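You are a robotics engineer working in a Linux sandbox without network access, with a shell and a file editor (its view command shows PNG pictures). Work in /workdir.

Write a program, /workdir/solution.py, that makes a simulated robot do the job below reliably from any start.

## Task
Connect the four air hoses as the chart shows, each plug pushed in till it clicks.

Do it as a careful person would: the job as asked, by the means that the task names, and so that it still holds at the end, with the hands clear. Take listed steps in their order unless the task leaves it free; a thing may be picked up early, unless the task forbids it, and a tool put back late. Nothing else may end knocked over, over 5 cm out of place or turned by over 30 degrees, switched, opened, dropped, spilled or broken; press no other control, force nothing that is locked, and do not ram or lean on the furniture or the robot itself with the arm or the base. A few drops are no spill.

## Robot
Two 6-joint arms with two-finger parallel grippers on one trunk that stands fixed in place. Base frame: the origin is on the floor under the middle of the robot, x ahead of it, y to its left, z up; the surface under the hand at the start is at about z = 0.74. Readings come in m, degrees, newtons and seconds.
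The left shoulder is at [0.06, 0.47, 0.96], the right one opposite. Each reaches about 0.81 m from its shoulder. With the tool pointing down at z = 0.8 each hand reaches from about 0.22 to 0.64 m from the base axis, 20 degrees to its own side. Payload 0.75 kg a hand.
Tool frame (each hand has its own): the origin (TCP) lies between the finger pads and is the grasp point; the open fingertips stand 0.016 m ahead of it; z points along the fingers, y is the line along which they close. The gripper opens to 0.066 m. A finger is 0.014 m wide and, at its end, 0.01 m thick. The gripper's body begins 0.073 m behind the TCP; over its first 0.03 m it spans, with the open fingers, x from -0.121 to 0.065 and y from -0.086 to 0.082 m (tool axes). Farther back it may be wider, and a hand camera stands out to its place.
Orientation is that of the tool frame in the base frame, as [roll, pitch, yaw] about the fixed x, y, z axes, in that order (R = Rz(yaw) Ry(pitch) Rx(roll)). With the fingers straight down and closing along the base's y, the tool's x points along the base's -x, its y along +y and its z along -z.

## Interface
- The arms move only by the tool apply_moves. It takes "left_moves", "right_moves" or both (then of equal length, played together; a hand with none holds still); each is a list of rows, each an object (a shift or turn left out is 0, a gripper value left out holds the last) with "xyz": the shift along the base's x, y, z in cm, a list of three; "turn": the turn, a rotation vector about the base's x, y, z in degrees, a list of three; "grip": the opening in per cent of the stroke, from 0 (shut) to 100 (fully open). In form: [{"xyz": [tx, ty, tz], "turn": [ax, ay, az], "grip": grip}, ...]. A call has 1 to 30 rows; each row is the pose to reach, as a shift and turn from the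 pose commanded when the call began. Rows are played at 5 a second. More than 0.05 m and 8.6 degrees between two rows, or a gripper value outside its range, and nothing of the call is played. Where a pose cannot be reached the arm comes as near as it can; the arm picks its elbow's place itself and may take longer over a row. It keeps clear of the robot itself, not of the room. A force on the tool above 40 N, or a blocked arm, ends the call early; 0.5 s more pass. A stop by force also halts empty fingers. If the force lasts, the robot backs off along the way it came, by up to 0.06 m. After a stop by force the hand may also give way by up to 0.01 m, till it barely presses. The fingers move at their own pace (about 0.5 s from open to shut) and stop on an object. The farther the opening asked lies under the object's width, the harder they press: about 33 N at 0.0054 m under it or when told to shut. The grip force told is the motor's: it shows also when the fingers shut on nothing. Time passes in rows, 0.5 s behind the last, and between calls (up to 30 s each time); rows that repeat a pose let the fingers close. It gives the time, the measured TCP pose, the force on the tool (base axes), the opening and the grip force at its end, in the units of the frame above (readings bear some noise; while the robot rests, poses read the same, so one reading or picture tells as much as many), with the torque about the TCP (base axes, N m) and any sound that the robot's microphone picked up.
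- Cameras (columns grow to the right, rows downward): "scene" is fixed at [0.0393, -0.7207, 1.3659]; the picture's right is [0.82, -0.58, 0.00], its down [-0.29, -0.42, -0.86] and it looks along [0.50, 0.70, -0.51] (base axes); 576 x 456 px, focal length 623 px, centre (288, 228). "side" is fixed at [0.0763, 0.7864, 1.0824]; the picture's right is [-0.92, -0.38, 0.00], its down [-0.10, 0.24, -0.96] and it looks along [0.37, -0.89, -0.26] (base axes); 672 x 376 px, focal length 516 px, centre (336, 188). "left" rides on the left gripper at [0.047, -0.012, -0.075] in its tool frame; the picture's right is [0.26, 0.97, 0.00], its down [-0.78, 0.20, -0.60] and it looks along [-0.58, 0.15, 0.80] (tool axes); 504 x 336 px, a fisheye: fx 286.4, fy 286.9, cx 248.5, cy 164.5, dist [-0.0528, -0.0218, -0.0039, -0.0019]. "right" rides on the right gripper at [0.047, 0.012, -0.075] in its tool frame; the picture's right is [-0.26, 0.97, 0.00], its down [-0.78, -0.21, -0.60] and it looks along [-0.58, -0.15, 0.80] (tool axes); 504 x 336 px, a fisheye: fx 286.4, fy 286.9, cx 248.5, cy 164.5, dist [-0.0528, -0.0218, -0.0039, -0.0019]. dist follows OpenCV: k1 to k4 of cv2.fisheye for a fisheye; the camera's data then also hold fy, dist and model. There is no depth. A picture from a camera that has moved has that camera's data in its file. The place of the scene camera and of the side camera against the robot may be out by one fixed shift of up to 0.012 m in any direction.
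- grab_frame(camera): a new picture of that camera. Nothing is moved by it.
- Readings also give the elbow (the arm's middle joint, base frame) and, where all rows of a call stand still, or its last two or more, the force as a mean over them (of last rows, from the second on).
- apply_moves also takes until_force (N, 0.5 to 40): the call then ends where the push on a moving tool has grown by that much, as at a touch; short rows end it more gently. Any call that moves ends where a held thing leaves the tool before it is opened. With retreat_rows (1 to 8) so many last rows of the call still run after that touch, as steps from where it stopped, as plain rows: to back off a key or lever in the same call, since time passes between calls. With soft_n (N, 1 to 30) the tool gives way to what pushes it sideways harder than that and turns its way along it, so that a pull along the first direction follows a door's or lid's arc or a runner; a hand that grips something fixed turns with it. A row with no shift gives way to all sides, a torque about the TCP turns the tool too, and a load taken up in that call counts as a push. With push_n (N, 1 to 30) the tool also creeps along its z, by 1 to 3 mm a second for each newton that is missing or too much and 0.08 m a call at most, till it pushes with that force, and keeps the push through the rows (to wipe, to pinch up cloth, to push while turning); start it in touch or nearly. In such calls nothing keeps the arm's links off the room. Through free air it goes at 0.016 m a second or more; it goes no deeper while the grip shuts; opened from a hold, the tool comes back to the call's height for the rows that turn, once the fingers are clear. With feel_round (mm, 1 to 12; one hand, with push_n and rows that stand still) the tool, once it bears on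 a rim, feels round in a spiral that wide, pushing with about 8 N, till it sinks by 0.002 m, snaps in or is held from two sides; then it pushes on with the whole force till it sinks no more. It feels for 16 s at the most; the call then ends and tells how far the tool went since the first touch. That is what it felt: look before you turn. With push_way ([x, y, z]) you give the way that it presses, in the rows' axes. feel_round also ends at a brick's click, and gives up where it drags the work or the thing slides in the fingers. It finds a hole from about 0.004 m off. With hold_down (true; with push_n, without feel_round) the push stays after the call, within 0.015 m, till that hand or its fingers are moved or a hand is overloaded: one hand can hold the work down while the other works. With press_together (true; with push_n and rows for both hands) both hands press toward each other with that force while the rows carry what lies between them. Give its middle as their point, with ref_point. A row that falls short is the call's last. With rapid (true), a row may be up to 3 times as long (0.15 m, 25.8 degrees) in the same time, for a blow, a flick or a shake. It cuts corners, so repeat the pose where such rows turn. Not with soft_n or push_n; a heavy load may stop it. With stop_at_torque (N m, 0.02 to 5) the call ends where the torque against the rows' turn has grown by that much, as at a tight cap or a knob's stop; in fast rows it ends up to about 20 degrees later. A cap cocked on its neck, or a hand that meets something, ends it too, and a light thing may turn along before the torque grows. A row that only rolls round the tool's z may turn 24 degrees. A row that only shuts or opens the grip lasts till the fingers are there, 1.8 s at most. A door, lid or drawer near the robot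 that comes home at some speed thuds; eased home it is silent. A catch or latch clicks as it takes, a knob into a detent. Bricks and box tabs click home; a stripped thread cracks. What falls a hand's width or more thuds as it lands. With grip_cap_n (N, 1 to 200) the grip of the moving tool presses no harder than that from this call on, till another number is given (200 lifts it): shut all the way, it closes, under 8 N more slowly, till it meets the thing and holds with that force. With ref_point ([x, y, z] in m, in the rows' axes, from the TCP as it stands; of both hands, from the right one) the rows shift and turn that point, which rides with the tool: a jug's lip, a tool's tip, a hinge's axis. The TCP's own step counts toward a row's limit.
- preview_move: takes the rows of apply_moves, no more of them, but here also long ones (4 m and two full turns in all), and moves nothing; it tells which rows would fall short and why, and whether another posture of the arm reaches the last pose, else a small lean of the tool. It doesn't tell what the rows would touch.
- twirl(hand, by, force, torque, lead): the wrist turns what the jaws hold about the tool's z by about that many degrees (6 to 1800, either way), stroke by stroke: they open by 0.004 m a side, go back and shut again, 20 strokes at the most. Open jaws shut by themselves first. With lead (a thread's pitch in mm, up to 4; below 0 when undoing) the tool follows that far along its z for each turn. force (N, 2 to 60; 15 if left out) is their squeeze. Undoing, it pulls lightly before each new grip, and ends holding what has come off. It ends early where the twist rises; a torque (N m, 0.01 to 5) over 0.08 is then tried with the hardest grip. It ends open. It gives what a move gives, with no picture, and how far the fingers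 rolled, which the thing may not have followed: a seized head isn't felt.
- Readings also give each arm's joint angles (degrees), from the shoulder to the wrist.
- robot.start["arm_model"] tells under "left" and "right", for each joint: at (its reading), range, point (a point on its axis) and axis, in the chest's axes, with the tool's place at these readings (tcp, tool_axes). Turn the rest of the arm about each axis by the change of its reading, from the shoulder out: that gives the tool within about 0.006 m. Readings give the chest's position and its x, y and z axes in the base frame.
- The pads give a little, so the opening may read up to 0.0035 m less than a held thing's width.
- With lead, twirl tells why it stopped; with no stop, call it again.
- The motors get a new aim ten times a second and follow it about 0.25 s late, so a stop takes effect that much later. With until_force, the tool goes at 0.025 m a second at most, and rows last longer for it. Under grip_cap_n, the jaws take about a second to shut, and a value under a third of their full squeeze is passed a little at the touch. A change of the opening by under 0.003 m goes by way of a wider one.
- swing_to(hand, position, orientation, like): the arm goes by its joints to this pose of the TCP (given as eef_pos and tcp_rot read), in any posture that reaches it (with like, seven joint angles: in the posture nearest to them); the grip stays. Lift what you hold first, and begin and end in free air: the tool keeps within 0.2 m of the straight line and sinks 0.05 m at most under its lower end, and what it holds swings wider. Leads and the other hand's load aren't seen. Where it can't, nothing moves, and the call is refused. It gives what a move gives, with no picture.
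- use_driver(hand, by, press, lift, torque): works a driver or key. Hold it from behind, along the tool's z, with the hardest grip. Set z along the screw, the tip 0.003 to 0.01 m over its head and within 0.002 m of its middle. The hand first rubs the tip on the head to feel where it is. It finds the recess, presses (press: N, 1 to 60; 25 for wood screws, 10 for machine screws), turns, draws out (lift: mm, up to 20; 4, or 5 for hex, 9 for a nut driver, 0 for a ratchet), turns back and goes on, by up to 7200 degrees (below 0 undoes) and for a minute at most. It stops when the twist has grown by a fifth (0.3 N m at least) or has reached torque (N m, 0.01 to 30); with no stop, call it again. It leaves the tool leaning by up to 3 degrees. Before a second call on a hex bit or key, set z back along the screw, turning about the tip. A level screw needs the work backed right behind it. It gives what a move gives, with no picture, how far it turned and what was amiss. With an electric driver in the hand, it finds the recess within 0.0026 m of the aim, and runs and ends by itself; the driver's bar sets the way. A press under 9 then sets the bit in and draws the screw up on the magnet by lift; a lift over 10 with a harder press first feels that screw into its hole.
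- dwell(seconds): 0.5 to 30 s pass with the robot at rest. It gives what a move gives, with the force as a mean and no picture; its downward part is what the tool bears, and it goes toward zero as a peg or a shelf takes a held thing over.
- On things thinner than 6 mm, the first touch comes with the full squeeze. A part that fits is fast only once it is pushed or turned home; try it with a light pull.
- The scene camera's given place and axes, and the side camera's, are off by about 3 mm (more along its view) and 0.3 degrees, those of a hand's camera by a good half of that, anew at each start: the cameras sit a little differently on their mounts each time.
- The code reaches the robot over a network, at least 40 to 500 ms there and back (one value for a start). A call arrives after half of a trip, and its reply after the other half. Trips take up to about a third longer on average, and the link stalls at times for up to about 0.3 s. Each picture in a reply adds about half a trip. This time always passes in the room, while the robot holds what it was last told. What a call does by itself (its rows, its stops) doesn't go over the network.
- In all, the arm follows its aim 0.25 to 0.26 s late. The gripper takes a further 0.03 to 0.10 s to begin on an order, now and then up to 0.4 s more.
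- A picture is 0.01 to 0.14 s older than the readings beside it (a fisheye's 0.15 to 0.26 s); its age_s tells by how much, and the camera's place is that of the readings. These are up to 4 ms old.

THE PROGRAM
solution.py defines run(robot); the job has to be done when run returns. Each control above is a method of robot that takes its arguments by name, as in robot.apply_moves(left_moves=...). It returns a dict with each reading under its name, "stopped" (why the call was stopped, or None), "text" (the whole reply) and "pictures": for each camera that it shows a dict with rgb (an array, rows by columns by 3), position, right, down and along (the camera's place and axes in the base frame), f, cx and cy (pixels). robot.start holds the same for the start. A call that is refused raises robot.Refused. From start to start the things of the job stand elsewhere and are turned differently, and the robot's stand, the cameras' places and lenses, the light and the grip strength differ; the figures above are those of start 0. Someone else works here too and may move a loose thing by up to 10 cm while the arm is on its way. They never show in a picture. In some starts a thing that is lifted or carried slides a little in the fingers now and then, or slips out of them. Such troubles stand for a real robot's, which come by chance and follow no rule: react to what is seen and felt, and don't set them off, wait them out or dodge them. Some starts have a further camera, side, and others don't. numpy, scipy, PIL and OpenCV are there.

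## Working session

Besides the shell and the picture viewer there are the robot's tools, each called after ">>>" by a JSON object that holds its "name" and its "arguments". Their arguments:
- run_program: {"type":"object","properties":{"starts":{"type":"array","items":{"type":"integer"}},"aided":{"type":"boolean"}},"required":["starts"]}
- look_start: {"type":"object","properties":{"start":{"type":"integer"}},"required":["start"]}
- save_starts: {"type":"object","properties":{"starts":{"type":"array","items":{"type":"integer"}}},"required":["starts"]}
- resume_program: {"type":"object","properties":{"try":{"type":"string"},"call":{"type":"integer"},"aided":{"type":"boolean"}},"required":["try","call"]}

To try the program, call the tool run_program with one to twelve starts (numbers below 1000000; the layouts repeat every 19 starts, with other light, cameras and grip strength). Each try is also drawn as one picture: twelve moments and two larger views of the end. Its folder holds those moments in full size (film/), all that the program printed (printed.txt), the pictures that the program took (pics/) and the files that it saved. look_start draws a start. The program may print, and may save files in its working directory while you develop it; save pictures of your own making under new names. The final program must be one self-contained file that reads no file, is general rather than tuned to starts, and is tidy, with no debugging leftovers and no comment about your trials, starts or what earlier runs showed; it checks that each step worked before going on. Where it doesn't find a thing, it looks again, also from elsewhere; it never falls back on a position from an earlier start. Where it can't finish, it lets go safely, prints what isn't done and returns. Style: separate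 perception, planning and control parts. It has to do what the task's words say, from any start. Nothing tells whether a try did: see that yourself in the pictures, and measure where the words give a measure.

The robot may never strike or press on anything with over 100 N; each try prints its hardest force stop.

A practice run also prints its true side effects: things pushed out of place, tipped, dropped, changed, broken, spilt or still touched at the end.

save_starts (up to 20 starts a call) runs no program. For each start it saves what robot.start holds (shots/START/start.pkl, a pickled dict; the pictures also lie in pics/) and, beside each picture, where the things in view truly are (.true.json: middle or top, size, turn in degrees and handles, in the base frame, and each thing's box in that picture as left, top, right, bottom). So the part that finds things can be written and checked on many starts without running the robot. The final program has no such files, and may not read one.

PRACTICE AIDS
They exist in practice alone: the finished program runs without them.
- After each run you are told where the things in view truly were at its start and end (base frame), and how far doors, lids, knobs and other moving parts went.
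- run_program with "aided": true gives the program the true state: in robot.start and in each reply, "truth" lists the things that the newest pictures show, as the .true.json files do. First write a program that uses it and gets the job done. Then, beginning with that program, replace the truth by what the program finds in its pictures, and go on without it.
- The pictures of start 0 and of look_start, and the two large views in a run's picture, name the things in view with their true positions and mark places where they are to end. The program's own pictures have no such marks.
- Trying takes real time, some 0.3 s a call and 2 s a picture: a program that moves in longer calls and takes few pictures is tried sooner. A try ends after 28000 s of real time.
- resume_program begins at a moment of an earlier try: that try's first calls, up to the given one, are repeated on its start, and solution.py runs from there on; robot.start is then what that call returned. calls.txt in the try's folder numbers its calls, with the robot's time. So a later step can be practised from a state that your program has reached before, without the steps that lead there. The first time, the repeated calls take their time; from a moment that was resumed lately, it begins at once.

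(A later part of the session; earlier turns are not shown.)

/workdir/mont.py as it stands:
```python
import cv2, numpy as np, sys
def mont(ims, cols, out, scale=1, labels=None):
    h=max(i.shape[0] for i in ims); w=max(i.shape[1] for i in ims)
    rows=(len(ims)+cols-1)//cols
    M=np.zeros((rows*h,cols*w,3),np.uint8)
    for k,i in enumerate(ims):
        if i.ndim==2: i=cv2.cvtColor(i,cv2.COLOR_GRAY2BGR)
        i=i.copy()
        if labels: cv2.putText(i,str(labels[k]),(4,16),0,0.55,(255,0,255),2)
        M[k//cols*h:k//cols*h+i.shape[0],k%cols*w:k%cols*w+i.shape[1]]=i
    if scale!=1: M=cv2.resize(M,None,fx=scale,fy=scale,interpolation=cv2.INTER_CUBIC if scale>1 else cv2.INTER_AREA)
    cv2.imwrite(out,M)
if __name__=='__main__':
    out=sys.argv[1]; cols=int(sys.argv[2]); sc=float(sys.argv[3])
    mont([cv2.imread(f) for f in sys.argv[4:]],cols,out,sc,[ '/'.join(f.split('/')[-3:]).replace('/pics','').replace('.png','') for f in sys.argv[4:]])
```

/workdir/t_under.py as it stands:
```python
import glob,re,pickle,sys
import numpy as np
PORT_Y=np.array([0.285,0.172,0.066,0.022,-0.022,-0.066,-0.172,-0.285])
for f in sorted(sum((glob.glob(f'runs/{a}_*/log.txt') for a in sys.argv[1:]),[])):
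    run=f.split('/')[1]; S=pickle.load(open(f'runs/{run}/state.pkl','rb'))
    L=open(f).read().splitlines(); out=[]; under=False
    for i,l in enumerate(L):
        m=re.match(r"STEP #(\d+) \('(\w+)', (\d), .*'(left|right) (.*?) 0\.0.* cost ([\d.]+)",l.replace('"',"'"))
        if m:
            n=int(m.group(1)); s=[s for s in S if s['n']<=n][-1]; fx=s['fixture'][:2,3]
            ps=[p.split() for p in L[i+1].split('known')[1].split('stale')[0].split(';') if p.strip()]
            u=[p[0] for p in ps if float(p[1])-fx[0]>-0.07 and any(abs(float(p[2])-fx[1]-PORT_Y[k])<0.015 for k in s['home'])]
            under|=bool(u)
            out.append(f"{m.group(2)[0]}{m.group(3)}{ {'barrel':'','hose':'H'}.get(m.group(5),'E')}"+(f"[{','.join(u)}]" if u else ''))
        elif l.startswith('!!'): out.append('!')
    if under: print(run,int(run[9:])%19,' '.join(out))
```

>>> {"name": "run_program", "arguments": {"starts": [39,58,77,96,134,127,138,208,100,108]}}

```text
start 39: the program ran to its end; ended at 534 s after 312 calls; force stops 0; side effects: none; picture: runs/026_start39/film.png
truly, at the start (base frame, m): blue air hose middle [0.261, 0.292, 0.743]; blue hose plug middle [0.286, 0.161, 0.748], turned 26.0 degrees; blue hose plug middle [0.338, 0.183, 0.748], turned 26.0 degrees; yellow air hose middle [0.375, -0.081, 0.743]; yellow hose plug middle [0.366, 0.05, 0.748], turned -1.0 degrees; yellow hose plug middle [0.422, 0.046, 0.748], turned -1.0 degrees; red air hose middle [0.426, 0.365, 0.743]; red hose plug middle [0.4, 0.234, 0.748], turned 4.0 degrees; red hose plug middle [0.456, 0.235, 0.748], turned 4.0 degrees; green air hose middle [0.44, -0.215, 0.743]; green hose plug middle [0.417, -0.084, 0.748], turned 0.0 degrees; green hose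 plug middle [0.473, -0.086, 0.748], turned 0.0 degrees; hose chart middle [0.697, 0.089, 0.898], turned -97.0 degrees
truly, at the end (base frame, m): blue air hose middle [0.391, 0.231, 0.76]; blue hose plug middle [0.494, 0.078, 0.78], turned 166.0 degrees; blue hose plug middle [0.494, 0.385, 0.78], turned 135.0 degrees; yellow air hose middle [0.379, 0.051, 0.756]; yellow hose plug middle [0.494, 0.166, 0.78], turned 37.0 degrees; yellow hose plug middle [0.494, -0.072, 0.78], turned -86.0 degrees; red air hose middle [0.378, 0.152, 0.757]; red hose plug middle [0.494, 0.034, 0.78], turned 149.0 degrees; red hose plug middle [0.494, 0.272, 0.78], turned 154.0 degrees; green air hose middle [0.392, -0.031, 0.76]; green hose plug middle [0.494, 0.122, 0.78], turned 179.0 degrees; green hose plug middle [0.494, -0.185, 0.78], turned 86.0 degrees
chart#39 g7R ok r1L-ends lay r1L ok b0L ok y2L ok y6L ok r5L-hose lay r5L ok b4L-ends lay b4L ok g3R lay g3R-hose lay g3L ok inspect t=534

start 58: the program ran to its end; ended at 610 s after 365 calls; force stops 0; side effects: none; picture: runs/026_start58/film.png
truly, at the start (base frame, m): blue air hose middle [0.261, 0.292, 0.743]; blue hose plug middle [0.287, 0.161, 0.748], turned 26.0 degrees; blue hose plug middle [0.338, 0.183, 0.748], turned 26.0 degrees; yellow air hose middle [0.374, -0.081, 0.743]; yellow hose plug middle [0.366, 0.05, 0.748], turned -1.0 degrees; yellow hose plug middle [0.422, 0.046, 0.748], turned -1.0 degrees; red air hose middle [0.426, 0.365, 0.743]; red hose plug middle [0.4, 0.234, 0.748], turned 4.0 degrees; red hose plug middle [0.456, 0.235, 0.748], turned 4.0 degrees; green air hose middle [0.44, -0.215, 0.743]; green hose plug middle [0.417, -0.084, 0.748], turned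 0.0 degrees; green hose plug middle [0.473, -0.086, 0.748], turned 0.0 degrees; hose chart middle [0.697, 0.089, 0.898], turned -97.0 degrees
truly, at the end (base frame, m): blue air hose middle [0.393, 0.221, 0.761]; blue hose plug middle [0.494, 0.078, 0.78], turned 151.0 degrees; blue hose plug middle [0.494, 0.385, 0.78], turned 113.0 degrees; yellow air hose middle [0.385, 0.031, 0.759]; yellow hose plug middle [0.494, 0.166, 0.78], turned -5.0 degrees; yellow hose plug middle [0.494, -0.072, 0.78], turned -31.0 degrees; red air hose middle [0.384, 0.17, 0.759]; red hose plug middle [0.494, 0.034, 0.78], turned 171.0 degrees; red hose plug middle [0.493, 0.272, 0.78], turned -111.0 degrees; green air hose middle [0.393, -0.024, 0.761]; green hose plug middle [0.494, 0.122, 0.78], turned -3.0 degrees; green hose plug middle [0.494, -0.185, 0.78], turned -76.0 degrees
chart#37 g7R #49 !green plug can't be put in as it is held. lay r1L-ends lay r1L ok g7R ok b0L ok y6R ok r5L-hose #192 !red plug doesn't stay where it is seen. b4L ok r5L #230 !red plug doesn't stay where it is seen. r5L SNARED #242 !red plug can't be put in as it is held. lay g3R lay g3L ok y2L-ends lay y2L ok r5L ok inspect press4 ok t=610

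start 77: the program ran to its end; ended at 670 s after 337 calls; force stops 0; side effects: none; picture: runs/026_start77/film.png
truly, at the start (base frame, m): blue air hose middle [0.261, 0.292, 0.743]; blue hose plug middle [0.286, 0.161, 0.748], turned 26.0 degrees; blue hose plug middle [0.338, 0.183, 0.748], turned 26.0 degrees; yellow air hose middle [0.375, -0.081, 0.743]; yellow hose plug middle [0.366, 0.05, 0.748], turned -1.0 degrees; yellow hose plug middle [0.422, 0.046, 0.748], turned -1.0 degrees; red air hose middle [0.426, 0.365, 0.743]; red hose plug middle [0.4, 0.234, 0.748], turned 4.0 degrees; red hose plug middle [0.456, 0.235, 0.748], turned 4.0 degrees; green air hose middle [0.44, -0.215, 0.743]; green hose plug middle [0.417, -0.084, 0.748], turned 0.0 degrees; green hose plug middle [0.473, -0.086, 0.748], turned 0.0 degrees
truly, at the end (base frame, m): blue air hose middle [0.395, 0.231, 0.759]; blue hose plug middle [0.494, 0.078, 0.78], turned 165.0 degrees; blue hose plug middle [0.494, 0.385, 0.78], turned -132.0 degrees; yellow air hose middle [0.38, 0.052, 0.755]; yellow hose plug middle [0.494, 0.166, 0.78], turned 27.0 degrees; yellow hose plug middle [0.494, -0.072, 0.78], turned -89.0 degrees; red air hose middle [0.379, 0.154, 0.756]; red hose plug middle [0.494, 0.034, 0.78], turned -128.0 degrees; red hose plug middle [0.494, 0.272, 0.78], turned 76.0 degrees; green air hose middle [0.392, -0.032, 0.76]; green hose plug middle [0.494, 0.122, 0.78], turned -110.0 degrees; green hose plug middle [0.494, -0.185, 0.78], turned -51.0 degrees
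chart#39 g7R #53 !green plug can't be put in as it is held. lay r1L-ends lay r1L ok g7R ok b0L ok y2L ok y6L miss ok r5L-hose lay r5L ok b4L lay b4L ok g3R lay g3L ok inspect t=670

start 96: the program ran to its end; ended at 752 s after 430 calls; force stops 0; side effects: none; picture: runs/026_start96/film.png
truly, at the start (base frame, m): blue air hose middle [0.261, 0.292, 0.743]; blue hose plug middle [0.286, 0.161, 0.748], turned 26.0 degrees; blue hose plug middle [0.338, 0.183, 0.748], turned 26.0 degrees; yellow air hose middle [0.375, -0.081, 0.743]; yellow hose plug middle [0.366, 0.05, 0.748], turned -1.0 degrees; yellow hose plug middle [0.422, 0.046, 0.748], turned -1.0 degrees; red air hose middle [0.426, 0.365, 0.743]; red hose plug middle [0.4, 0.234, 0.748], turned 4.0 degrees; red hose plug middle [0.456, 0.235, 0.748], turned 4.0 degrees; green air hose middle [0.44, -0.215, 0.743]; green hose plug middle [0.417, -0.084, 0.748], turned 0.0 degrees; green hose plug middle [0.473, -0.086, 0.748], turned 0.0 degrees; hose chart middle [0.697, 0.089, 0.898], turned -97.0 degrees
truly, at the end (base frame, m): blue air hose middle [0.395, 0.233, 0.756]; blue hose plug middle [0.494, 0.078, 0.779], turned -120.0 degrees; blue hose plug middle [0.494, 0.385, 0.78], turned -124.0 degrees; yellow air hose middle [0.379, 0.051, 0.756]; yellow hose plug middle [0.494, 0.166, 0.78], turned 9.0 degrees; yellow hose plug middle [0.494, -0.072, 0.78], turned -84.0 degrees; red air hose middle [0.406, 0.15, 0.769]; red hose plug middle [0.494, 0.034, 0.78], turned -4.0 degrees; red hose plug middle [0.494, 0.272, 0.78], turned -107.0 degrees; green air hose middle [0.392, -0.031, 0.761]; green hose plug middle [0.494, 0.122, 0.78], turned -74.0 degrees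; green hose plug middle [0.494, -0.185, 0.78], turned 83.0 degrees
chart#37 g7R ok r1L-ends lay r1L ok b0L ok y2L ok y6L ok r5L-hose lay retrace #187 !left arm: row 13 (left hand): the arm was blocked; the commanded pose back b4L ok r5L-hose lay r5L ok g3R lay g3L #271 !green plug isn't where it was. g3L #277 !green plug isn't where it was. g3L #286 !green plug isn't where it was. g3L #296 !green plug doesn't stay where it is seen. g3L #304 !green plug isn't where it was. g3L #309 !green plug isn't where it was. g3L #317 !green plug isn't where it was. g3L-ends #326 !green plug isn't where it was. g3L-ends #337 !fingers closed to 0.0 mm, not on the green barrel's ends alone. g3L miss ok inspect press2 ok press0 ok press1 ok press6 ok press7 ok t=752

start 134: the program ran to its end; ended at 544 s after 330 calls; force stops 0; side effects: none; picture: runs/026_start134/film.png
truly, at the start (base frame, m): blue air hose middle [0.261, 0.292, 0.743]; blue hose plug middle [0.287, 0.161, 0.748], turned 26.0 degrees; blue hose plug middle [0.338, 0.183, 0.748], turned 26.0 degrees; yellow air hose middle [0.374, -0.081, 0.743]; yellow hose plug middle [0.366, 0.05, 0.748], turned -1.0 degrees; yellow hose plug middle [0.422, 0.046, 0.748], turned -1.0 degrees; red air hose middle [0.426, 0.365, 0.743]; red hose plug middle [0.4, 0.234, 0.748], turned 4.0 degrees; red hose plug middle [0.456, 0.235, 0.748], turned 4.0 degrees; green air hose middle [0.44, -0.215, 0.743]; green hose plug middle [0.417, -0.084, 0.748], turned 0.0 degrees; green hose plug middle [0.473, -0.086, 0.748], turned 0.0 degrees; hose chart middle [0.697, 0.089, 0.898], turned -97.0 degrees
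truly, at the end (base frame, m): blue air hose middle [0.392, 0.232, 0.76]; blue hose plug middle [0.494, 0.078, 0.78], turned -33.0 degrees; blue hose plug middle [0.494, 0.385, 0.78], turned 145.0 degrees; yellow air hose middle [0.385, 0.027, 0.759]; yellow hose plug middle [0.494, 0.166, 0.78], turned 61.0 degrees; yellow hose plug middle [0.494, -0.072, 0.78], turned -1.0 degrees; red air hose middle [0.379, 0.157, 0.757]; red hose plug middle [0.494, 0.034, 0.78], turned -2.0 degrees; red hose plug middle [0.494, 0.272, 0.78], turned -130.0 degrees; green air hose middle [0.394, -0.022, 0.761]; green hose plug middle [0.494, 0.122, 0.78], turned 51.0 degrees; green hose plug middle [0.494, -0.185, 0.78], turned 89.0 degrees
chart#37 g7R ok r1L-ends lay r1L ok b0L ok g3R lay g3L miss miss ok y6R ok r5L-hose lay r5L ok b4L-ends lay b4L ok y2L-ends lay y2L ok inspect t=544

start 127: the program ran to its end; ended at 433 s after 270 calls; force stops 0; side effects: none; picture: runs/026_start127/film.png
truly, at the start (base frame, m): blue air hose middle [0.356, 0.138, 0.743]; blue hose plug middle [0.298, 0.03, 0.748], turned -30.0 degrees; blue hose plug middle [0.346, 0.001, 0.748], turned -29.0 degrees; yellow air hose middle [0.35, -0.199, 0.743]; yellow hose plug middle [0.367, -0.067, 0.748], turned -17.0 degrees; yellow hose plug middle [0.42, -0.085, 0.748], turned -17.0 degrees; red air hose middle [0.42, 0.246, 0.743]; red hose plug middle [0.414, 0.113, 0.748], turned 12.0 degrees; red hose plug middle [0.469, 0.122, 0.748], turned 13.0 degrees; green air hose middle [0.407, -0.371, 0.743]; green hose plug middle [0.395, -0.238, 0.748], turned -4.0 degrees; green hose plug middle [0.451, -0.245, 0.748], turned -4.0 degrees
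truly, at the end (base frame, m): blue air hose middle [0.395, 0.069, 0.759]; blue hose plug middle [0.494, -0.072, 0.78], turned 93.0 degrees; blue hose plug middle [0.494, 0.235, 0.78], turned 172.0 degrees; yellow air hose middle [0.378, -0.103, 0.757]; yellow hose plug middle [0.494, 0.016, 0.779], turned -64.0 degrees; yellow hose plug middle [0.494, -0.222, 0.78], turned -41.0 degrees; red air hose middle [0.385, 0.023, 0.756]; red hose plug middle [0.494, -0.116, 0.78], turned 152.0 degrees; red hose plug middle [0.494, 0.122, 0.78], turned 179.0 degrees; green air hose middle [0.392, -0.181, 0.761]; green hose plug middle [0.494, -0.028, 0.78], turned 122.0 degrees; green hose plug middle [0.494, -0.335, 0.78], turned -68.0 degrees
chart#38 r1L-ends lay r1L ok g7R ok b0L ok y6R ok b4L ok r5L lay r5R ok y2R ok g3R ok inspect t=432

start 138: the program ran to its end; ended at 629 s after 314 calls; force stops 0; side effects: none; picture: runs/026_start138/film.png
truly, at the start (base frame, m): blue air hose middle [0.259, 0.203, 0.743]; blue hose plug middle [0.32, 0.084, 0.748], turned 43.0 degrees; blue hose plug middle [0.363, 0.12, 0.748], turned 43.0 degrees; yellow air hose middle [0.258, -0.265, 0.743]; yellow hose plug middle [0.292, -0.136, 0.748], turned -24.0 degrees; yellow hose plug middle [0.342, -0.162, 0.748], turned -24.0 degrees; red air hose middle [0.472, 0.3, 0.743]; red hose plug middle [0.427, 0.185, 0.748], turned -22.0 degrees; red hose plug middle [0.478, 0.163, 0.748], turned -21.0 degrees; green air hose middle [0.387, -0.215, 0.743]; green hose plug middle [0.394, -0.082, 0.748], turned -12.0 degrees; green hose plug middle [0.448, -0.097, 0.748], turned -12.0 degrees
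truly, at the end (base frame, m): blue air hose middle [0.392, 0.18, 0.76]; blue hose plug middle [0.494, 0.028, 0.78], turned -175.0 degrees; blue hose plug middle [0.494, 0.335, 0.78], turned -119.0 degrees; yellow air hose middle [0.38, -0.01, 0.759]; yellow hose plug middle [0.494, 0.116, 0.78], turned 174.0 degrees; yellow hose plug middle [0.494, -0.122, 0.78], turned -15.0 degrees; red air hose middle [0.384, 0.089, 0.765]; red hose plug middle [0.494, -0.016, 0.78], turned 91.0 degrees; red hose plug middle [0.494, 0.222, 0.78], turned 54.0 degrees; green air hose middle [0.393, -0.081, 0.758]; green hose plug middle [0.494, 0.072, 0.78], turned 93.0 degrees; green hose plug middle [0.494, -0.235, 0.78], turned -134.0 degrees
chart#35 r1L-ends lay r1L ok r5L SNARED #82 !red plug can't be put in as it is held. lay g7R ok b0L ok y6R ok y2R lay y2L ok g3R lay g3L ok b4L ok r5L-hose lay r5L ok inspect t=628

start 208: the program ran to its end; ended at 439 s after 269 calls; force stops 0; side effects: none; picture: runs/026_start208/film.png
truly, at the start (base frame, m): blue air hose middle [0.355, 0.051, 0.743]; blue hose plug middle [0.279, -0.057, 0.748], turned -20.0 degrees; blue hose plug middle [0.33, -0.08, 0.748], turned -19.0 degrees; yellow air hose middle [0.31, -0.392, 0.744]; yellow hose plug middle [0.29, -0.26, 0.748], turned -1.0 degrees; yellow hose plug middle [0.346, -0.263, 0.748], turned -18.0 degrees; red air hose middle [0.433, 0.245, 0.743]; red hose plug middle [0.429, 0.115, 0.748], turned 15.0 degrees; red hose plug middle [0.477, 0.119, 0.748], turned 10.0 degrees; green air hose middle [0.354, -0.264, 0.743]; green hose plug middle [0.39, -0.136, 0.748], turned -24.0 degrees; green hose plug middle [0.439, -0.162, 0.748],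 turned -24.0 degrees; hose chart middle [0.683, -0.16, 0.898], turned -89.0 degrees
truly, at the end (base frame, m): blue air hose middle [0.414, 0.03, 0.767]; blue hose plug middle [0.494, -0.122, 0.78], turned -93.0 degrees; blue hose plug middle [0.494, 0.185, 0.78], turned -165.0 degrees; yellow air hose middle [0.377, -0.149, 0.759]; yellow hose plug middle [0.494, -0.034, 0.78], turned -2.0 degrees; yellow hose plug middle [0.493, -0.272, 0.78], turned 33.0 degrees; red air hose middle [0.425, -0.032, 0.778]; red hose plug middle [0.494, -0.165, 0.78], turned 34.0 degrees; red hose plug middle [0.494, 0.072, 0.78], turned -166.0 degrees; green air hose middle [0.392, -0.231, 0.761]; green hose plug middle [0.493, -0.078, 0.78], turned 112.0 degrees; green hose plug middle [0.494, -0.385, 0.78], turned 132.0 degrees; hose chart middle [0.683, -0.16, 0.898], turned -89.0 degrees
chart#40 r1L-ends lay r1L ok g7R ok r5L-hose lay r5R ok y6R ok y2R ok b0L ok b4R ok g3R ok inspect t=439

start 100: the program ran to its end; ended at 560 s after 327 calls; force stops 0; side effects: none; picture: runs/026_start100/film.png
truly, at the start (base frame, m): blue air hose middle [0.259, 0.203, 0.743]; blue hose plug middle [0.32, 0.084, 0.748], turned 43.0 degrees; blue hose plug middle [0.363, 0.12, 0.748], turned 43.0 degrees; yellow air hose middle [0.258, -0.265, 0.743]; yellow hose plug middle [0.292, -0.136, 0.748], turned -24.0 degrees; yellow hose plug middle [0.342, -0.162, 0.748], turned -24.0 degrees; red air hose middle [0.472, 0.3, 0.743]; red hose plug middle [0.427, 0.185, 0.748], turned -22.0 degrees; red hose plug middle [0.478, 0.163, 0.748], turned -21.0 degrees; green air hose middle [0.387, -0.215, 0.743]; green hose plug middle [0.394, -0.082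, 0.748], turned -12.0 degrees; green hose plug middle [0.448, -0.097, 0.748], turned -12.0 degrees
truly, at the end (base frame, m): blue air hose middle [0.392, 0.181, 0.76]; blue hose plug middle [0.494, 0.028, 0.78], turned -85.0 degrees; blue hose plug middle [0.494, 0.335, 0.78], turned -151.0 degrees; yellow air hose middle [0.378, -0.004, 0.758]; yellow hose plug middle [0.494, 0.116, 0.78], turned 18.0 degrees; yellow hose plug middle [0.494, -0.122, 0.78], turned 29.0 degrees; red air hose middle [0.387, 0.088, 0.77]; red hose plug middle [0.494, -0.016, 0.78], turned 171.0 degrees; red hose plug middle [0.494, 0.222, 0.78], turned -109.0 degrees; green air hose middle [0.392, -0.083, 0.76]; green hose plug middle [0.494, 0.071, 0.78], turned 90.0 degrees; green hose plug middle [0.494, -0.235, 0.78], turned -84.0 degrees
chart#37 r1L-ends lay r1L ok g7R miss ok b0L ok r5L lay r5L ok g3R ok y6R ok y2R lay y2L ok b4L-ends lay b4L ok inspect press0 ok t=560

start 108: the program ran to its end; ended at 511 s after 297 calls; force stops 0; side effects: none; picture: runs/026_start108/film.png
truly, at the start (base frame, m): blue air hose middle [0.356, 0.138, 0.743]; blue hose plug middle [0.298, 0.03, 0.748], turned -30.0 degrees; blue hose plug middle [0.346, 0.001, 0.748], turned -29.0 degrees; yellow air hose middle [0.35, -0.199, 0.743]; yellow hose plug middle [0.367, -0.067, 0.748], turned -17.0 degrees; yellow hose plug middle [0.42, -0.085, 0.748], turned -17.0 degrees; red air hose middle [0.42, 0.246, 0.743]; red hose plug middle [0.414, 0.113, 0.748], turned 12.0 degrees; red hose plug middle [0.469, 0.122, 0.748], turned 13.0 degrees; green air hose middle [0.407, -0.371, 0.743]; green hose plug middle [0.395, -0.238, 0.748], turned -4.0 degrees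; green hose plug middle [0.451, -0.245, 0.748], turned -4.0 degrees; hose chart middle [0.754, -0.167, 0.898], turned -100.0 degrees
truly, at the end (base frame, m): blue air hose middle [0.395, 0.076, 0.757]; blue hose plug middle [0.494, -0.072, 0.78], turned 91.0 degrees; blue hose plug middle [0.494, 0.235, 0.78], turned -147.0 degrees; yellow air hose middle [0.378, -0.103, 0.757]; yellow hose plug middle [0.494, 0.016, 0.779], turned -71.0 degrees; yellow hose plug middle [0.494, -0.222, 0.78], turned 62.0 degrees; red air hose middle [0.406, 0.004, 0.777]; red hose plug middle [0.494, -0.116, 0.78], turned 89.0 degrees; red hose plug middle [0.494, 0.122, 0.78], turned -152.0 degrees; green air hose middle [0.392, -0.181, 0.76]; green hose plug middle [0.494, -0.028, 0.78], turned -9.0 degrees; green hose plug middle [0.493, -0.335, 0.78], turned 44.0 degrees
chart#44 r1L-ends lay r1L miss ok g7R ok b0L ok y6R ok y2R ok r5L g3R ok b4L ok r5L-hose lay r5R ok inspect t=511
```

```bash
cd /workdir && python3 t_under.py 026; grep -c "heard: pop" runs/026_*/log.txt | grep -v ":0"
```

```text
026_start100 5 r1E r1 g7[r5] b0 r5 r5 g3 y6 y2 y2 b4E b4
026_start134 1 g7 r1E r1 b0[r5] g3[r5] g3[r5] y6[r5] r5H[r5] r5 b4E b4 y2E y2
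026_start138 5 r1E r1 r5[r5] ! g7 b0 y6 y2 y2 g3 g3 b4 r5H[r5] r5
026_start208 18 r1E r1 g7[r5] r5H[r5] r5 y6 y2 b0 b4 g3
026_start39 1 g7 r1E r1 b0[r5] y2[r5] y6[r5] r5H[r5] r5 b4E b4 g3 g3H g3
026_start58 1 g7 ! r1E r1 g7[r5] b0[r5] y6[r5] r5H[r5] ! b4[r5] r5[r5] ! r5[r5] ! g3 g3 y2E y2 r5
026_start77 1 g7 ! r1E r1 g7[r5] b0[r5] y2[r5] y6[r5] r5H[r5] r5 b4 b4 g3 g3
026_start96 1 g7 r1E r1 b0[r5] y2[r5] y6[r5] r5H[r5] ! b4[r5] r5H[r5] r5 g3 g3 ! g3 ! g3 ! g3 ! g3 ! g3 ! g3 ! g3E ! g3E ! g3
```

```bash
cd /workdir && ls && cat build.sh && md5sum solution*.py && wc -l src/*.py && diff -r src src_bak_025
```

```text
__pycache__
an1.py
an2.py
an3.py
an4.py
an5.py
an6.py
an7.py
an8.py
ba.pkl
base_exp.py
body.pkl
build.sh
cam.py
crops
e1.py
e2.py
e3.py
e4.py
err.pkl
h1.pkl
h2.pkl
init.pkl
kin.py
lack.npy
mont.py
o1.txt
o2.txt
pics
runs
seg.sh
shots
solution.py
solution_final_020.py
solution_final_025.py
src
src_010
src_011
src_013
src_bak_019
src_bak_025
start0
sub.py
t_body.py
t_cal.py
t_calls.py
t_chart.py
t_chart2.py
t_chart3.py
t_chart4.py
t_chart5.py
t_chart6.py
t_chartgeo.py
t_cov.py
t_dbg.py
t_edge.py
t_ent.py
t_enter.py
t_feet.py
t_final.py
t_held.py
t_held2.py
t_held3.py
t_kin.py
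t_kp.py
t_lack.py
t_lack2.py
t_lack3.py
t_look.py
t_map.py
t_over.py
t_picks.py
t_plan.py
t_plug.py
t_rec.py
t_reg.py
t_ring.py
t_snare.py
t_state.py
t_under.py
t_view.py
t_wind.py
v
#!/bin/bash
cd /workdir/src
if [ "$1" = final ]; then cat p?_*.py > ../solution.py; else cat p?_*.py dev.py > ../solution.py; fi
python3 -m py_compile ../solution.py && wc -l ../solution.py
f6c0c2bde488984a7b8c9e871d347b88  solution.py
c3f06c2556e5457caa7c0f8c6d27a6fb  solution_final_020.py
d6e3c7f992e912f05a63196eeb13b478  solution_final_025.py
    85 src/dev.py
   247 src/p0_geometry.py
   367 src/p1_perception.py
   369 src/p2_plugs.py
   194 src/p3_chart.py
   498 src/p4_planning.py
   494 src/p5_control.py
   226 src/p6_job.py
  2480 total
diff -r src/p4_planning.py src_bak_025/p4_planning.py
480,482c480,481
<         one may push it off, and if its twin is missing, that may hang there and pull at it. From under
<         a seated hose it has to be drawn before more hoses cross it. It should wait for a loose hose on
<         it to go, and for plugs before its port."""
---
>         one may push it off, and if its twin is missing, that may hang there and pull at it. It should
>         wait for a hose on it to go, and for plugs before its port."""
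491c490
<                 + 1.5 * tries.count(plug.port) - 6 * at_risk - 9 * self._under_seated_hose(plug))
---
>                 + 1.5 * tries.count(plug.port) - 6 * at_risk)
```

```bash
cd /workdir && cat t_view.py && cat seg.sh && ls -d */ | head -50
```

```text
from t_rec import *
import json
from mont import mont
def state(run): return {s['n']:s for s in pickle.load(open(f'runs/{run}/state.pkl','rb'))}
def load(run,n,S=None):
    S=S or state(run); s=S[n]; fs=sorted((f for f in __import__('os').listdir(f'runs/{run}/pics') if f.endswith('png') and not f.startswith('000')),key=lambda f:int(f.split('_')[0]))
    f=f"runs/{run}/pics/"+fs[len(fs)-len(S)+sorted(S).index(n)][:-4]; assert f.endswith(s['hand'])
    d=json.load(open(f+'.json')); d['rgb']=cv2.imread(f+'.png')[...,::-1].copy()
    return Picture(d,s['camera'],s['tool'],s['opening']),d['rgb'][...,::-1].copy(),s
def draw(im,pic,pose,col=(255,0,255),k=1):
    for P in (BARREL,NIPPLE):
        u=(pic.project(carry(pose,P))+0.5)*k-0.5; cv2.polylines(im,[cv2.convexHull(np.round(u*16).astype(np.int32))],True,col,1,cv2.LINE_AA,4)
if __name__=='__main__':
    ims=[];lab=[]
    for a in sys.argv[1:]:
        run,ns=a.split(':'); S=state(run)
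        for n in ns.split(','):
            n=max(k for k in S if k<=int(n)); pic,im,s=load(run,n,S)
            if s['hold'] is None:
                b=Bench(); b.home=s['home']
                for p in b.update(pic,s['fixture']): draw(im,pic,p.pose)
            ims.append(im); lab.append(f'{run}#{n}')
    mont(ims,3 if len(ims)>4 else 2,'v/a.png',1,lab)
#!/bin/bash
# seg.sh RUN from to : log lines between call numbers
awk -v a=$2 -v b=$3 '{ if (match($0,/#[0-9]+/)) n=substr($0,RSTART+1,RLENGTH-1)+0; if (n>=a && n<=b) print }' runs/$1/log.txt | grep -v "${4:- locate }" | sed 's/bias \[[^]]*\] //; s/  */ /g' | cut -c1-${W:-190}
__pycache__/
crops/
pics/
runs/
shots/
src/
src_010/
src_011/
src_013/
src_bak_019/
src_bak_025/
start0/
v/
```

```bash
cd /workdir && ./seg.sh 026_start96 255 330 | head -80; python3 t_view.py 026_start96:271,277,286,300
```

```text
 #255 r t=460 [ 388. -109.73 817.3 ] miss [-0.74 -0. 1.5 ] F [-4.8 -5.5 4.2] w 0.0306
 #256 plugs g3 0.423 -0.092 0.749 33 l2.4 
 REGARD right barrel 0.031 (28, 0, 0) cost 4.0 direct 0 (0.4228 -0.0916 0.7488) yaw 32.7 pitch -0.8 grip (0.4211 -0.0927 0.7488) yaw 32.7 pitch -0.8
 #257 r t=462 [ 410.02 -100.96 774.85] miss [ 1.05 -0.43 -1.22] F [-4.8 -5.4 5.2] w 0.0306
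 #258 plugs g3 0.423 -0.092 0.749 32 l2.2 
 REGARD right barrel 0.031 (28, 0, 0) cost 4.0 direct 0 (0.4225 -0.0918 0.7492) yaw 32.5 pitch -1.1 grip (0.4208 -0.0929 0.7493) yaw 32.5 pitch -1.1
 #259 r t=465 [416.43 -95.24 758.39] miss [-0.32 0.27 -0.02] F [-4.5 -5.6 5.3] w 0.0306
 #260 grip 0 () 32.7 0.0154 F [-5.4 -7. 6.4] (0.4201 -0.0970 0.7584) yaw -147.7 pitch -28.3
 #261 r t=468 [419.55 -98.16 781.33] miss [-0.6 -1.18 -2.06] F [ 5.4 5.5 -8. ] w 0.0154
 #262 held [-1.49 0.4 10.75] lean 29.9 yaw -0.7 firm True snared False w 0.0154
 LAY (0.4211 0.0600 0.7480) yaw 38.8 pitch 0.0 doubtful False
 #263 r t=473 [415.29 54.65 779.73] miss [-0.25 -0.87 -0.64] F [-1.3 -1.5 4.4] w 0.0154
 #264 held [-2.39 -0.22 12.94] lean 26.2 yaw 0.5 firm True snared False w 0.0154
 #265 r t=475 [417.18 57.91 761.12] miss [1.63 2.39 2.74] F [ -6.1 -12.4 4.5] w 0.0154
 #266 grip 0.0264 () 0.4 0.0266 F [ -6. -11. 4.5] (0.4168 0.0575 0.7592) yaw -141.2 pitch -29.6
 #267 r t=478 [399.93 43.51 798.03] miss [ 0.39 -0.01 -0.28] F [ 7.7 14.1 -6.1] w 0.0266
 #268 plugs g3 0.414 0.042 0.748 40 l2.5 
STEP #268 ('green', 3, '(0.4142 0.0420 0.7480) yaw 40.4 pitch 0.1', 'left barrel 0.024 (28, 0, 0) cost 0.6 direct 1')
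 known g3 0.414 0.042 0.748 40 l2.5 stale []
 #269 r t=483 [ 341.04 -360.59 957.76] miss [ 1.1 -0.55 -2.24] F [ 8.8 3.4 -1.5] w 0.0659
 #270 l t=488 [384.72 15.89 816.26] miss [-0.6 -1.36 0.48] F [-6.4 14.5 2. ] w 0.0239
 #271 plugs 
!! Setback: the green plug isn't where it was.
 #272 l t=491 [260.34 18.49 960.24] miss [ 0.32 -1.44 0.24] F [ 5.4 -14.9 0. ] w 0.066
 #273 plugs g 0.423 0.066 0.748 50 l0.9 
STEP #273 ('green', 3, '(0.4227 0.0655 0.7483) yaw 49.6 pitch 1.1', 'left barrel 0.031 (22, 0, 0) cost 2.7 direct 1')
 known g3 0.423 0.066 0.748 50 l0.9 stale []
 #274 l t=495 [403.78 40.24 818.25] miss [ 0.7 -2.01 -0.45] F [-9.7 15.7 1.8] w 0.0309
 #275 plugs g3 0.409 0.060 0.768 55 l1.8 
 REGARD left barrel 0.031 (22, 0, 0) cost 1.4 direct 1 (0.4089 0.0603 0.7675) yaw 54.7 pitch 9.2 grip (0.4077 0.0587 0.7672) yaw 54.7 pitch 9.2
 #276 l t=497 [398.68 51.41 793.21] miss [-2.87 1.65 -0.87] F [-2.4 3. 3.8] w 0.0309
 #277 plugs 
!! Setback: the green plug isn't where it was.
 #278 l t=500 [388.85 36.89 836.61] miss [-0.39 -0.7 1.66] F [ 1.4 -1.7 -5.5] w 0.0309
 #279 l t=502 [318.88 59.34 940.26] miss [-1.15 -0.6 0.26] F [ 6.4 -14.3 -0.5] w 0.0663
 #280 plugs g3 0.421 0.064 0.748 49 l2.5 
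STEP #280 ('green', 3, '(0.4209 0.0636 0.7484) yaw 49.4 pitch 1.0', 'left barrel 0.031 (35, 0, 0) cost 3.9 direct 1')
 known g3 0.421 0.064 0.748 49 l2.5 stale []
 #281 l t=506 [390.49 30.31 812.22] miss [-0.52 1.83 0.88] F [-7.6 17.8 1.1] w 0.0311
 #282 plugs g3 0.409 0.060 0.767 54 l2.4 
 #283 l t=508 [380.01 35.47 830.45] miss [-1. 0.41 -0.49] F [ 9. -20. -4.2] w 0.0311
 #284 plugs g3 0.409 0.060 0.768 54 l2.4 
 REGARD left barrel 0.031 (28, -7, 0) cost 3.4 direct 1 (0.4086 0.0604 0.7677) yaw 53.5 pitch -0.8 grip (0.4074 0.0588 0.7677) yaw 53.5 pitch -0.8
 #285 l t=511 [397.64 49.27 794.02] miss [ 0.75 -0.37 0.93] F [ 0. -2.6 4.2] w 0.0311
 #286 plugs 
!! Setback: the green plug isn't where it was.
 #287 l t=514 [380.97 33.79 834.22] miss [-0.47 -1.37 0.7 ] F [ 0.4 -1.2 -6.4] w 0.0311
 #288 l t=516 [318.88 59.22 940.48] miss [-1.15 -0.72 0.49] F [ 6.8 -13.7 -0.4] w 0.066
 #289 plugs g3 0.421 0.064 0.748 48 l2.4 
STEP #289 ('green', 3, '(0.4211 0.0635 0.7482) yaw 47.5 pitch 0.9', 'left barrel 0.024 (35, 0, 0) cost 6.1 direct 1')
 known g3 0.421 0.064 0.748 48 l2.4 stale []
 #290 l t=520 [389.72 28.36 809.4 ] miss [-0.29 -1. -1.94] F [-7.2 18.7 2.2] w 0.024
 #291 plugs g3 0.410 0.061 0.766 54 l2.2 
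 #292 l t=523 [386.33 41.94 833.67] miss [ 0.28 -0.1 -0.56] F [ 8.6 -17.4 -3.3] w 0.0309
 #293 plugs g3 0.421 0.076 0.748 45 l2.1 
 #294 l t=528 [392.48 103.7 823.22] miss [-0.01 -0.49 0.21] F [ 5.8 -9.4 -5.2] w 0.0368
 #295 plugs g3 0.417 0.068 0.765 57 l2.2 
 #296 l t=531 [384.98 89.49 839.74] miss [ 0.82 -0.49 0.32] F [ 1.6 0.7 -5.5] w 0.0368
!! Setback: the green plug doesn't stay where it is seen.
 #297 l t=533 [319.82 58.03 941.27] miss [-0.21 -1.91 1.28] F [ 1.5 0.1 -6.6] w 0.0656
 #298 plugs g3 0.421 0.064 0.748 50 l2.5 
STEP #298 ('green', 3, '(0.4205 0.0636 0.7485) yaw 49.7 pitch 0.9', 'left barrel 0.024 (35, 0, 0) cost 6.1 direct 1')
 known g3 0.421 0.064 0.748 50 l2.5 stale []
 #299 l t=537 [391.86 28.43 811.06] miss [ 1.04 0.03 -0.28] F [-7.9 19.2 2. ] w 0.0237
 #300 plugs g3 0.409 0.061 0.766 54 l2.4 
 #301 l t=540 [376.61 27.8 826.36] miss [-0.74 -1.62 0.78] F [ 4.3 -10.3 -3.9] w 0.0305
 #302 plugs g3 0.409 0.061 0.766 54 l2.4 
 REGARD left barrel 0.031 (35, -7, 0) cost 5.4 direct 1 (0.4089 0.0605 0.7662) yaw 54.2 pitch 12.3 grip (0.4078 0.0590 0.7657) yaw 54.2 pitch 12.3
 #303 l t=542 [395.78 48.97 788.93] miss [ 0. 1.85 -0.37] F [ 1.2 -2. 4.5] w 0.0305
 #304 plugs 
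!! Setback: the green plug isn't where it was.
 #305 l t=545 [376.66 28.79 827.24] miss [-0.69 -1.83 1.64] F [ 3.2 -6.6 -6.2] w 0.0305
 #306 l t=548 [319.35 60.34 940.64] miss [-0.68 0.4 0.65] F [ 6.5 -13.6 0.8] w 0.0658
 #307 plugs g3 0.420 0.063 0.748 50 l2.5 
STEP #307 ('green', 3, '(0.4203 0.0632 0.7485) yaw 49.5 pitch 0.9', 'left barrel 0.024 (35, 0, 0) cost 7.2 direct 1')
 known g3 0.420 0.063 0.748 50 l2.5 stale []
 #308 l t=552 [389.76 27.38 812. ] miss [-0.73 -0.78 0.66] F [-8.1 19.3 2.4] w 0.024
 #309 plugs 
!! Setback: the green plug isn't where it was.
 #310 l t=555 [320.89 59.98 939.95] miss [ 0.85 0.04 -0.04] F [ 6.3 -13.1 0.1] w 0.0661
```

```bash
cd /workdir && cat src/p6_job.py
```

```text
# ======================================================================================
# Job
# ======================================================================================

OVERVIEWS = ((0.33, 0.05, 0.94, 0, 36), (0.33, -0.04, 0.94, 0, 30), (0.33, 0.15, 0.94, 0, 36),
             (0.37, 0.05, 0.93, 0, 32), (0.3, 0.05, 0.92, 0, 42))
LOOK_OUTS = (Hands.PARKED, (0.34, 0.2, 0.95, -85, 0), (0.34, 0.12, 0.95, 80, 0),
             (0.34, 0.3, 0.95, 80, 0), (0.24, 0.12, 0.98, 0, -5), (0.25, 0.3, 0.97, 0, -5),
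             (0.26, 0.02, 0.96, 0, 0), (0.32, 0.06, 0.94, 0, 12), (0.32, 0.2, 0.94, 0, 12),
             (0.32, 0.34, 0.94, 0, 12))
MOST_STEPS = 40


def calibration_poses(hand, fixture):
    """Poses that show the fixture's face from near by and from several sides."""
    side = SIDE[hand]
    for back, y, z, yaw, lean, roll in ((0.15, 0.14, 0.93, 0, 32, 0), (0.11, 0.12, 0.86, 30, 30, 0),
                                        (0.12, 0.1, 0.85, -75, 25, 15), (0.09, 0.17, 0.85, -40, 25, -10),
                                        (0.08, 0.06, 0.84, 0, 30, -15), (0.09, 0.27, 0.84, 0, 32, 5)):
        place = (fixture[0, 3] - back, side * max(0.02, y + side * fixture[1, 3]), z)
        yield frame(tool_axes(*np.radians([side * yaw, lean, side * roll])), place)


class Job:
    def __init__(self, robot):
        self.link = Link(robot)
        start = robot.start
        chest = frame(nearest_rotation(np.array(start["chest axes"]).T), start["chest position"])
        chains = {hand: Chain(start["arm_model"][hand], chest) for hand in HANDS}
        mounts = {}
        for hand in HANDS:
            data = start["pictures"][hand]
            axes = nearest_rotation(np.array([data["right"], data["down"], data["along"]]).T)
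            mounts[hand] = inverse(self.link.read_pose(hand)) @ frame(axes, data["position"])
        self.calibration, self.chart, self.bench = Calibration(chains, mounts), Chart(), Bench()
        self.planner = Planner(self.calibration, self.bench)
        self.eyes = Eyes(self.link, self.calibration, self.chart, self.bench)
        self.hands = Hands(self.link, self.calibration, self.planner, self.eyes)
        self.pressed_again, self.tugged = [], []

    # --- looking ---

    def stand(self, hand, pose):
        """The arm, brought to this pose with open fingers; None if it doesn't get there."""
        arm = self.hands.arms[hand]
        twist = twist_between(arm.tool, pose)
        if np.linalg.norm(twist[:3]) < 0.02 and np.linalg.norm(twist[3:]) < 0.15:
            return arm
        if self._is_free(hand, pose) and attempt(
                lambda: self.hands.go(self.hands.take_turn(hand), pose, FULL_OPENING)):
            return arm
        return None

    def _is_free(self, hand, pose):
        return self.planner.reaches(hand, pose) and self.planner.clearance(pose, FULL_OPENING) > 0.025

    def look_from(self, hand, pose, **reading):
        arm = self.stand(hand, pose)
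        if arm:
            self.eyes.look(arm, **reading)

    def _views(self, places):
        views = [(hand, look_out(hand, *place)) for hand in HANDS for place in places]
        return [view for view in views if self._is_free(*view)]

    def _face_views(self, *stands):
        """Views toward the fixture from all along it; a stand is distance, height and lean."""
        return self._views([(self.calibration.fixture[0, 3] - back, y, z, yaw, lean)
                            for back, z, lean in stands
                            for y in np.arange(-0.08, 0.4, 0.04) for yaw in (0, -20)])

    def _take_best(self, views, worth):
        """Take out the view whose picture is worth the most, less the effort of getting there."""
        def promise(view):
            hand, pose = view
            other = self.hands.arms[other_hand(hand)]
            effort = distance(self.hands.arms[hand].tool, pose)
            if effort > 0.02:
                effort += distance(other.tool, look_out(other.hand, *Hands.PARKED))
            return worth(self.eyes.imagine(hand, pose)) - effort

        return views.pop(np.argmax([promise(view) for view in views]))

    def calibrate(self, hand):
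        """Look at the fixture from several sides; returns whether it was seen often enough."""
        for place in OVERVIEWS:
            self.look_from(hand, look_out(hand, *place), plates=True, rows=True)
            if self.calibration.count(hand):
                break
        for _ in range(2):
            for pose in calibration_poses(hand, self.calibration.fixture):
                if self.calibration.count(hand):
                    self.look_from(hand, pose, plates=True)
            if self.calibration.count(hand) >= 4:
                return True
        return False

    def read_chart(self):
        """The wiring, after as many looks at chart and plates as it takes; None if it stays unsure."""
        views = self._face_views((0.1, 0.86, 32), (0.16, 0.99, 38), (0.16, 1.06, 38), (0.08, 1.08, 32))
        for _ in range(14):
            if self.chart.wiring():
                break
            fixture = self.calibration.fixture
            view = self._take_best(views, self.chart.worth_of_pictures(fixture))
            self.look_from(*view, plates=True, rows=True)
        return self.chart.wiring(by_elimination=True)

    def survey(self, most_views):
        """Look over the table until all loose plugs are seen."""
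        views = self._views(LOOK_OUTS)
        for _ in range(min(most_views, len(views))):
            if self.bench.accounted_for():
                return
            self.look_from(*self._take_best(views, self.bench.worth_of_pictures(self.calibration.fixture)))

    def inspect(self, colours):
        """Look at all of these ports and note which of them hold their plugs."""
        views, unseen = self._face_views((0.1, 0.89, 26)), dict(colours)
        for _ in range(8):
            if not unseen:
                return
            arm = self.stand(*self._take_best(views, lambda picture: sum(
                shows_port(picture, self.calibration.fixture, port) for port in unseen)))
            for port in self.check_ports(arm, unseen, 0.0014) if arm else ():
                del unseen[port]

    def check_ports(self, arm, colours, slack):
        """Note which of these ports hold their plugs; returns the ports that were in view.

        A plug is pushed again if it wasn't heard to click, may have been pulled at since, or seems
        short of home by more than slack.
        """
        depths = self.eyes.look_at_ports(arm, colours)
        for port, depth in depths.items():
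            self.bench.home.pop(port, None)
            pushes, settled = self.pressed_again.count(port), port in self.hands.clicked - self.hands.strained
            if depth is None:
                self.hands.clicked.discard(port)
            elif pushes > 2 or settled and NIPPLE_LENGTH - depth < slack * (1 + pushes):
                self.bench.seat(port, colours[port])
            else:
                self.press_again(Plug(colours[port], port_pose(self.calibration.fixture, port, depth),
                                      1.5, 0.0, port))
        return list(depths)

    # --- working ---

    def work(self, step):
        """Take a plug and put it into its port or, if this hand can't, lay it down for a better grasp."""
        arm, plug = self.hands.arms[step.grasp.hand], step.plug
        worked = attempt(lambda: self._plug_in(arm, step))
        self.planner.note(step, not worked, self.free_hand(arm))
        self.bench.disturb()
        if distance(arm.tool, port_pose(self.calibration.fixture, plug.port)) < 0.07:
            self.check_ports(arm, {plug.port: plug.colour}, 0.003)

    def _plug_in(self, arm, step):
        self.hands.pick(step)
        if self.hands.insert(arm, step.grasp.direct):
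            self.bench.seat(step.plug.port, step.plug.colour)
        elif step.grasp.direct or arm.hold.doubtful:
            raise Setback(f"the {step.plug.colour} plug can't be put in as it is held")

    def press_again(self, plug):
        self.pressed_again.append(plug.port)
        attempt(lambda: self.hands.press_seated(plug))
        if any([self.free_hand(arm) for arm in self.hands.arms.values()]):
            self.bench.loose.append(plug)
        else:
            self.bench.seat(plug.port, plug.colour)

    def free_hand(self, arm):
        """Open the hand and draw it back; returns whether it first had to lay a plug down."""
        laid_down = self.hands.set_aside(arm)
        if not laid_down:
            attempt(lambda: self.hands.let_go(arm))
        return laid_down

    def last_resort(self, wiring, colours):
        """Look everything over; a step for what is still to do, if need be a tug at its hose, or None."""
        self.inspect(colours)
        self.bench.disturb()
        self.survey(2 * len(LOOK_OUTS))
        step = self.planner.next_step(wiring)
        for port in sorted(set(colours) - set(self.bench.home), key=self.tugged.count):
            if step is None and self.tugged.count(port) < 3:
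                self.tugged.append(port)
                step = self.planner.tug(colours[port], port)
        return step

    def connect(self, wiring):
        """Work plug by plug until an inspection finds all of them home, or nothing more can be done."""
        colours = {port: colour for colour, ports in wiring.items() for port in ports}
        for _ in range(MOST_STEPS):
            self.survey(4)
            step = self.planner.next_step(wiring) or self.last_resort(wiring, colours)
            if step is None:
                break
            pops = self.link.pops
            self.work(step)
            if self.link.pops > pops:
                self.inspect(dict(self.bench.home))
        for port, colour in colours.items():
            if port not in self.bench.home:
                print(f"Not done: a {colour} plug isn't in port {port + 1} from the left.")
            elif port not in self.hands.clicked:
                print(f"Not sure: the {colour} plug in port {port + 1} from the left wasn't heard to click.")

    def run(self):
        try:
            unready = [hand for hand in HANDS if not self.calibrate(hand)]
            if not all(self.calibrate(hand) for hand in unready):
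                print("Not done: no hose is connected, as the valve block and the devices weren't found.")
            elif wiring := self.read_chart():
                self.connect(wiring)
            else:
                print("Not done: no hose is connected, as the chart couldn't be read.")
        finally:
            for hand in HANDS:
                self.free_hand(self.hands.arms[hand])
                attempt(lambda: self.hands.park(hand))


def run(robot):
    Job(robot).run()
```

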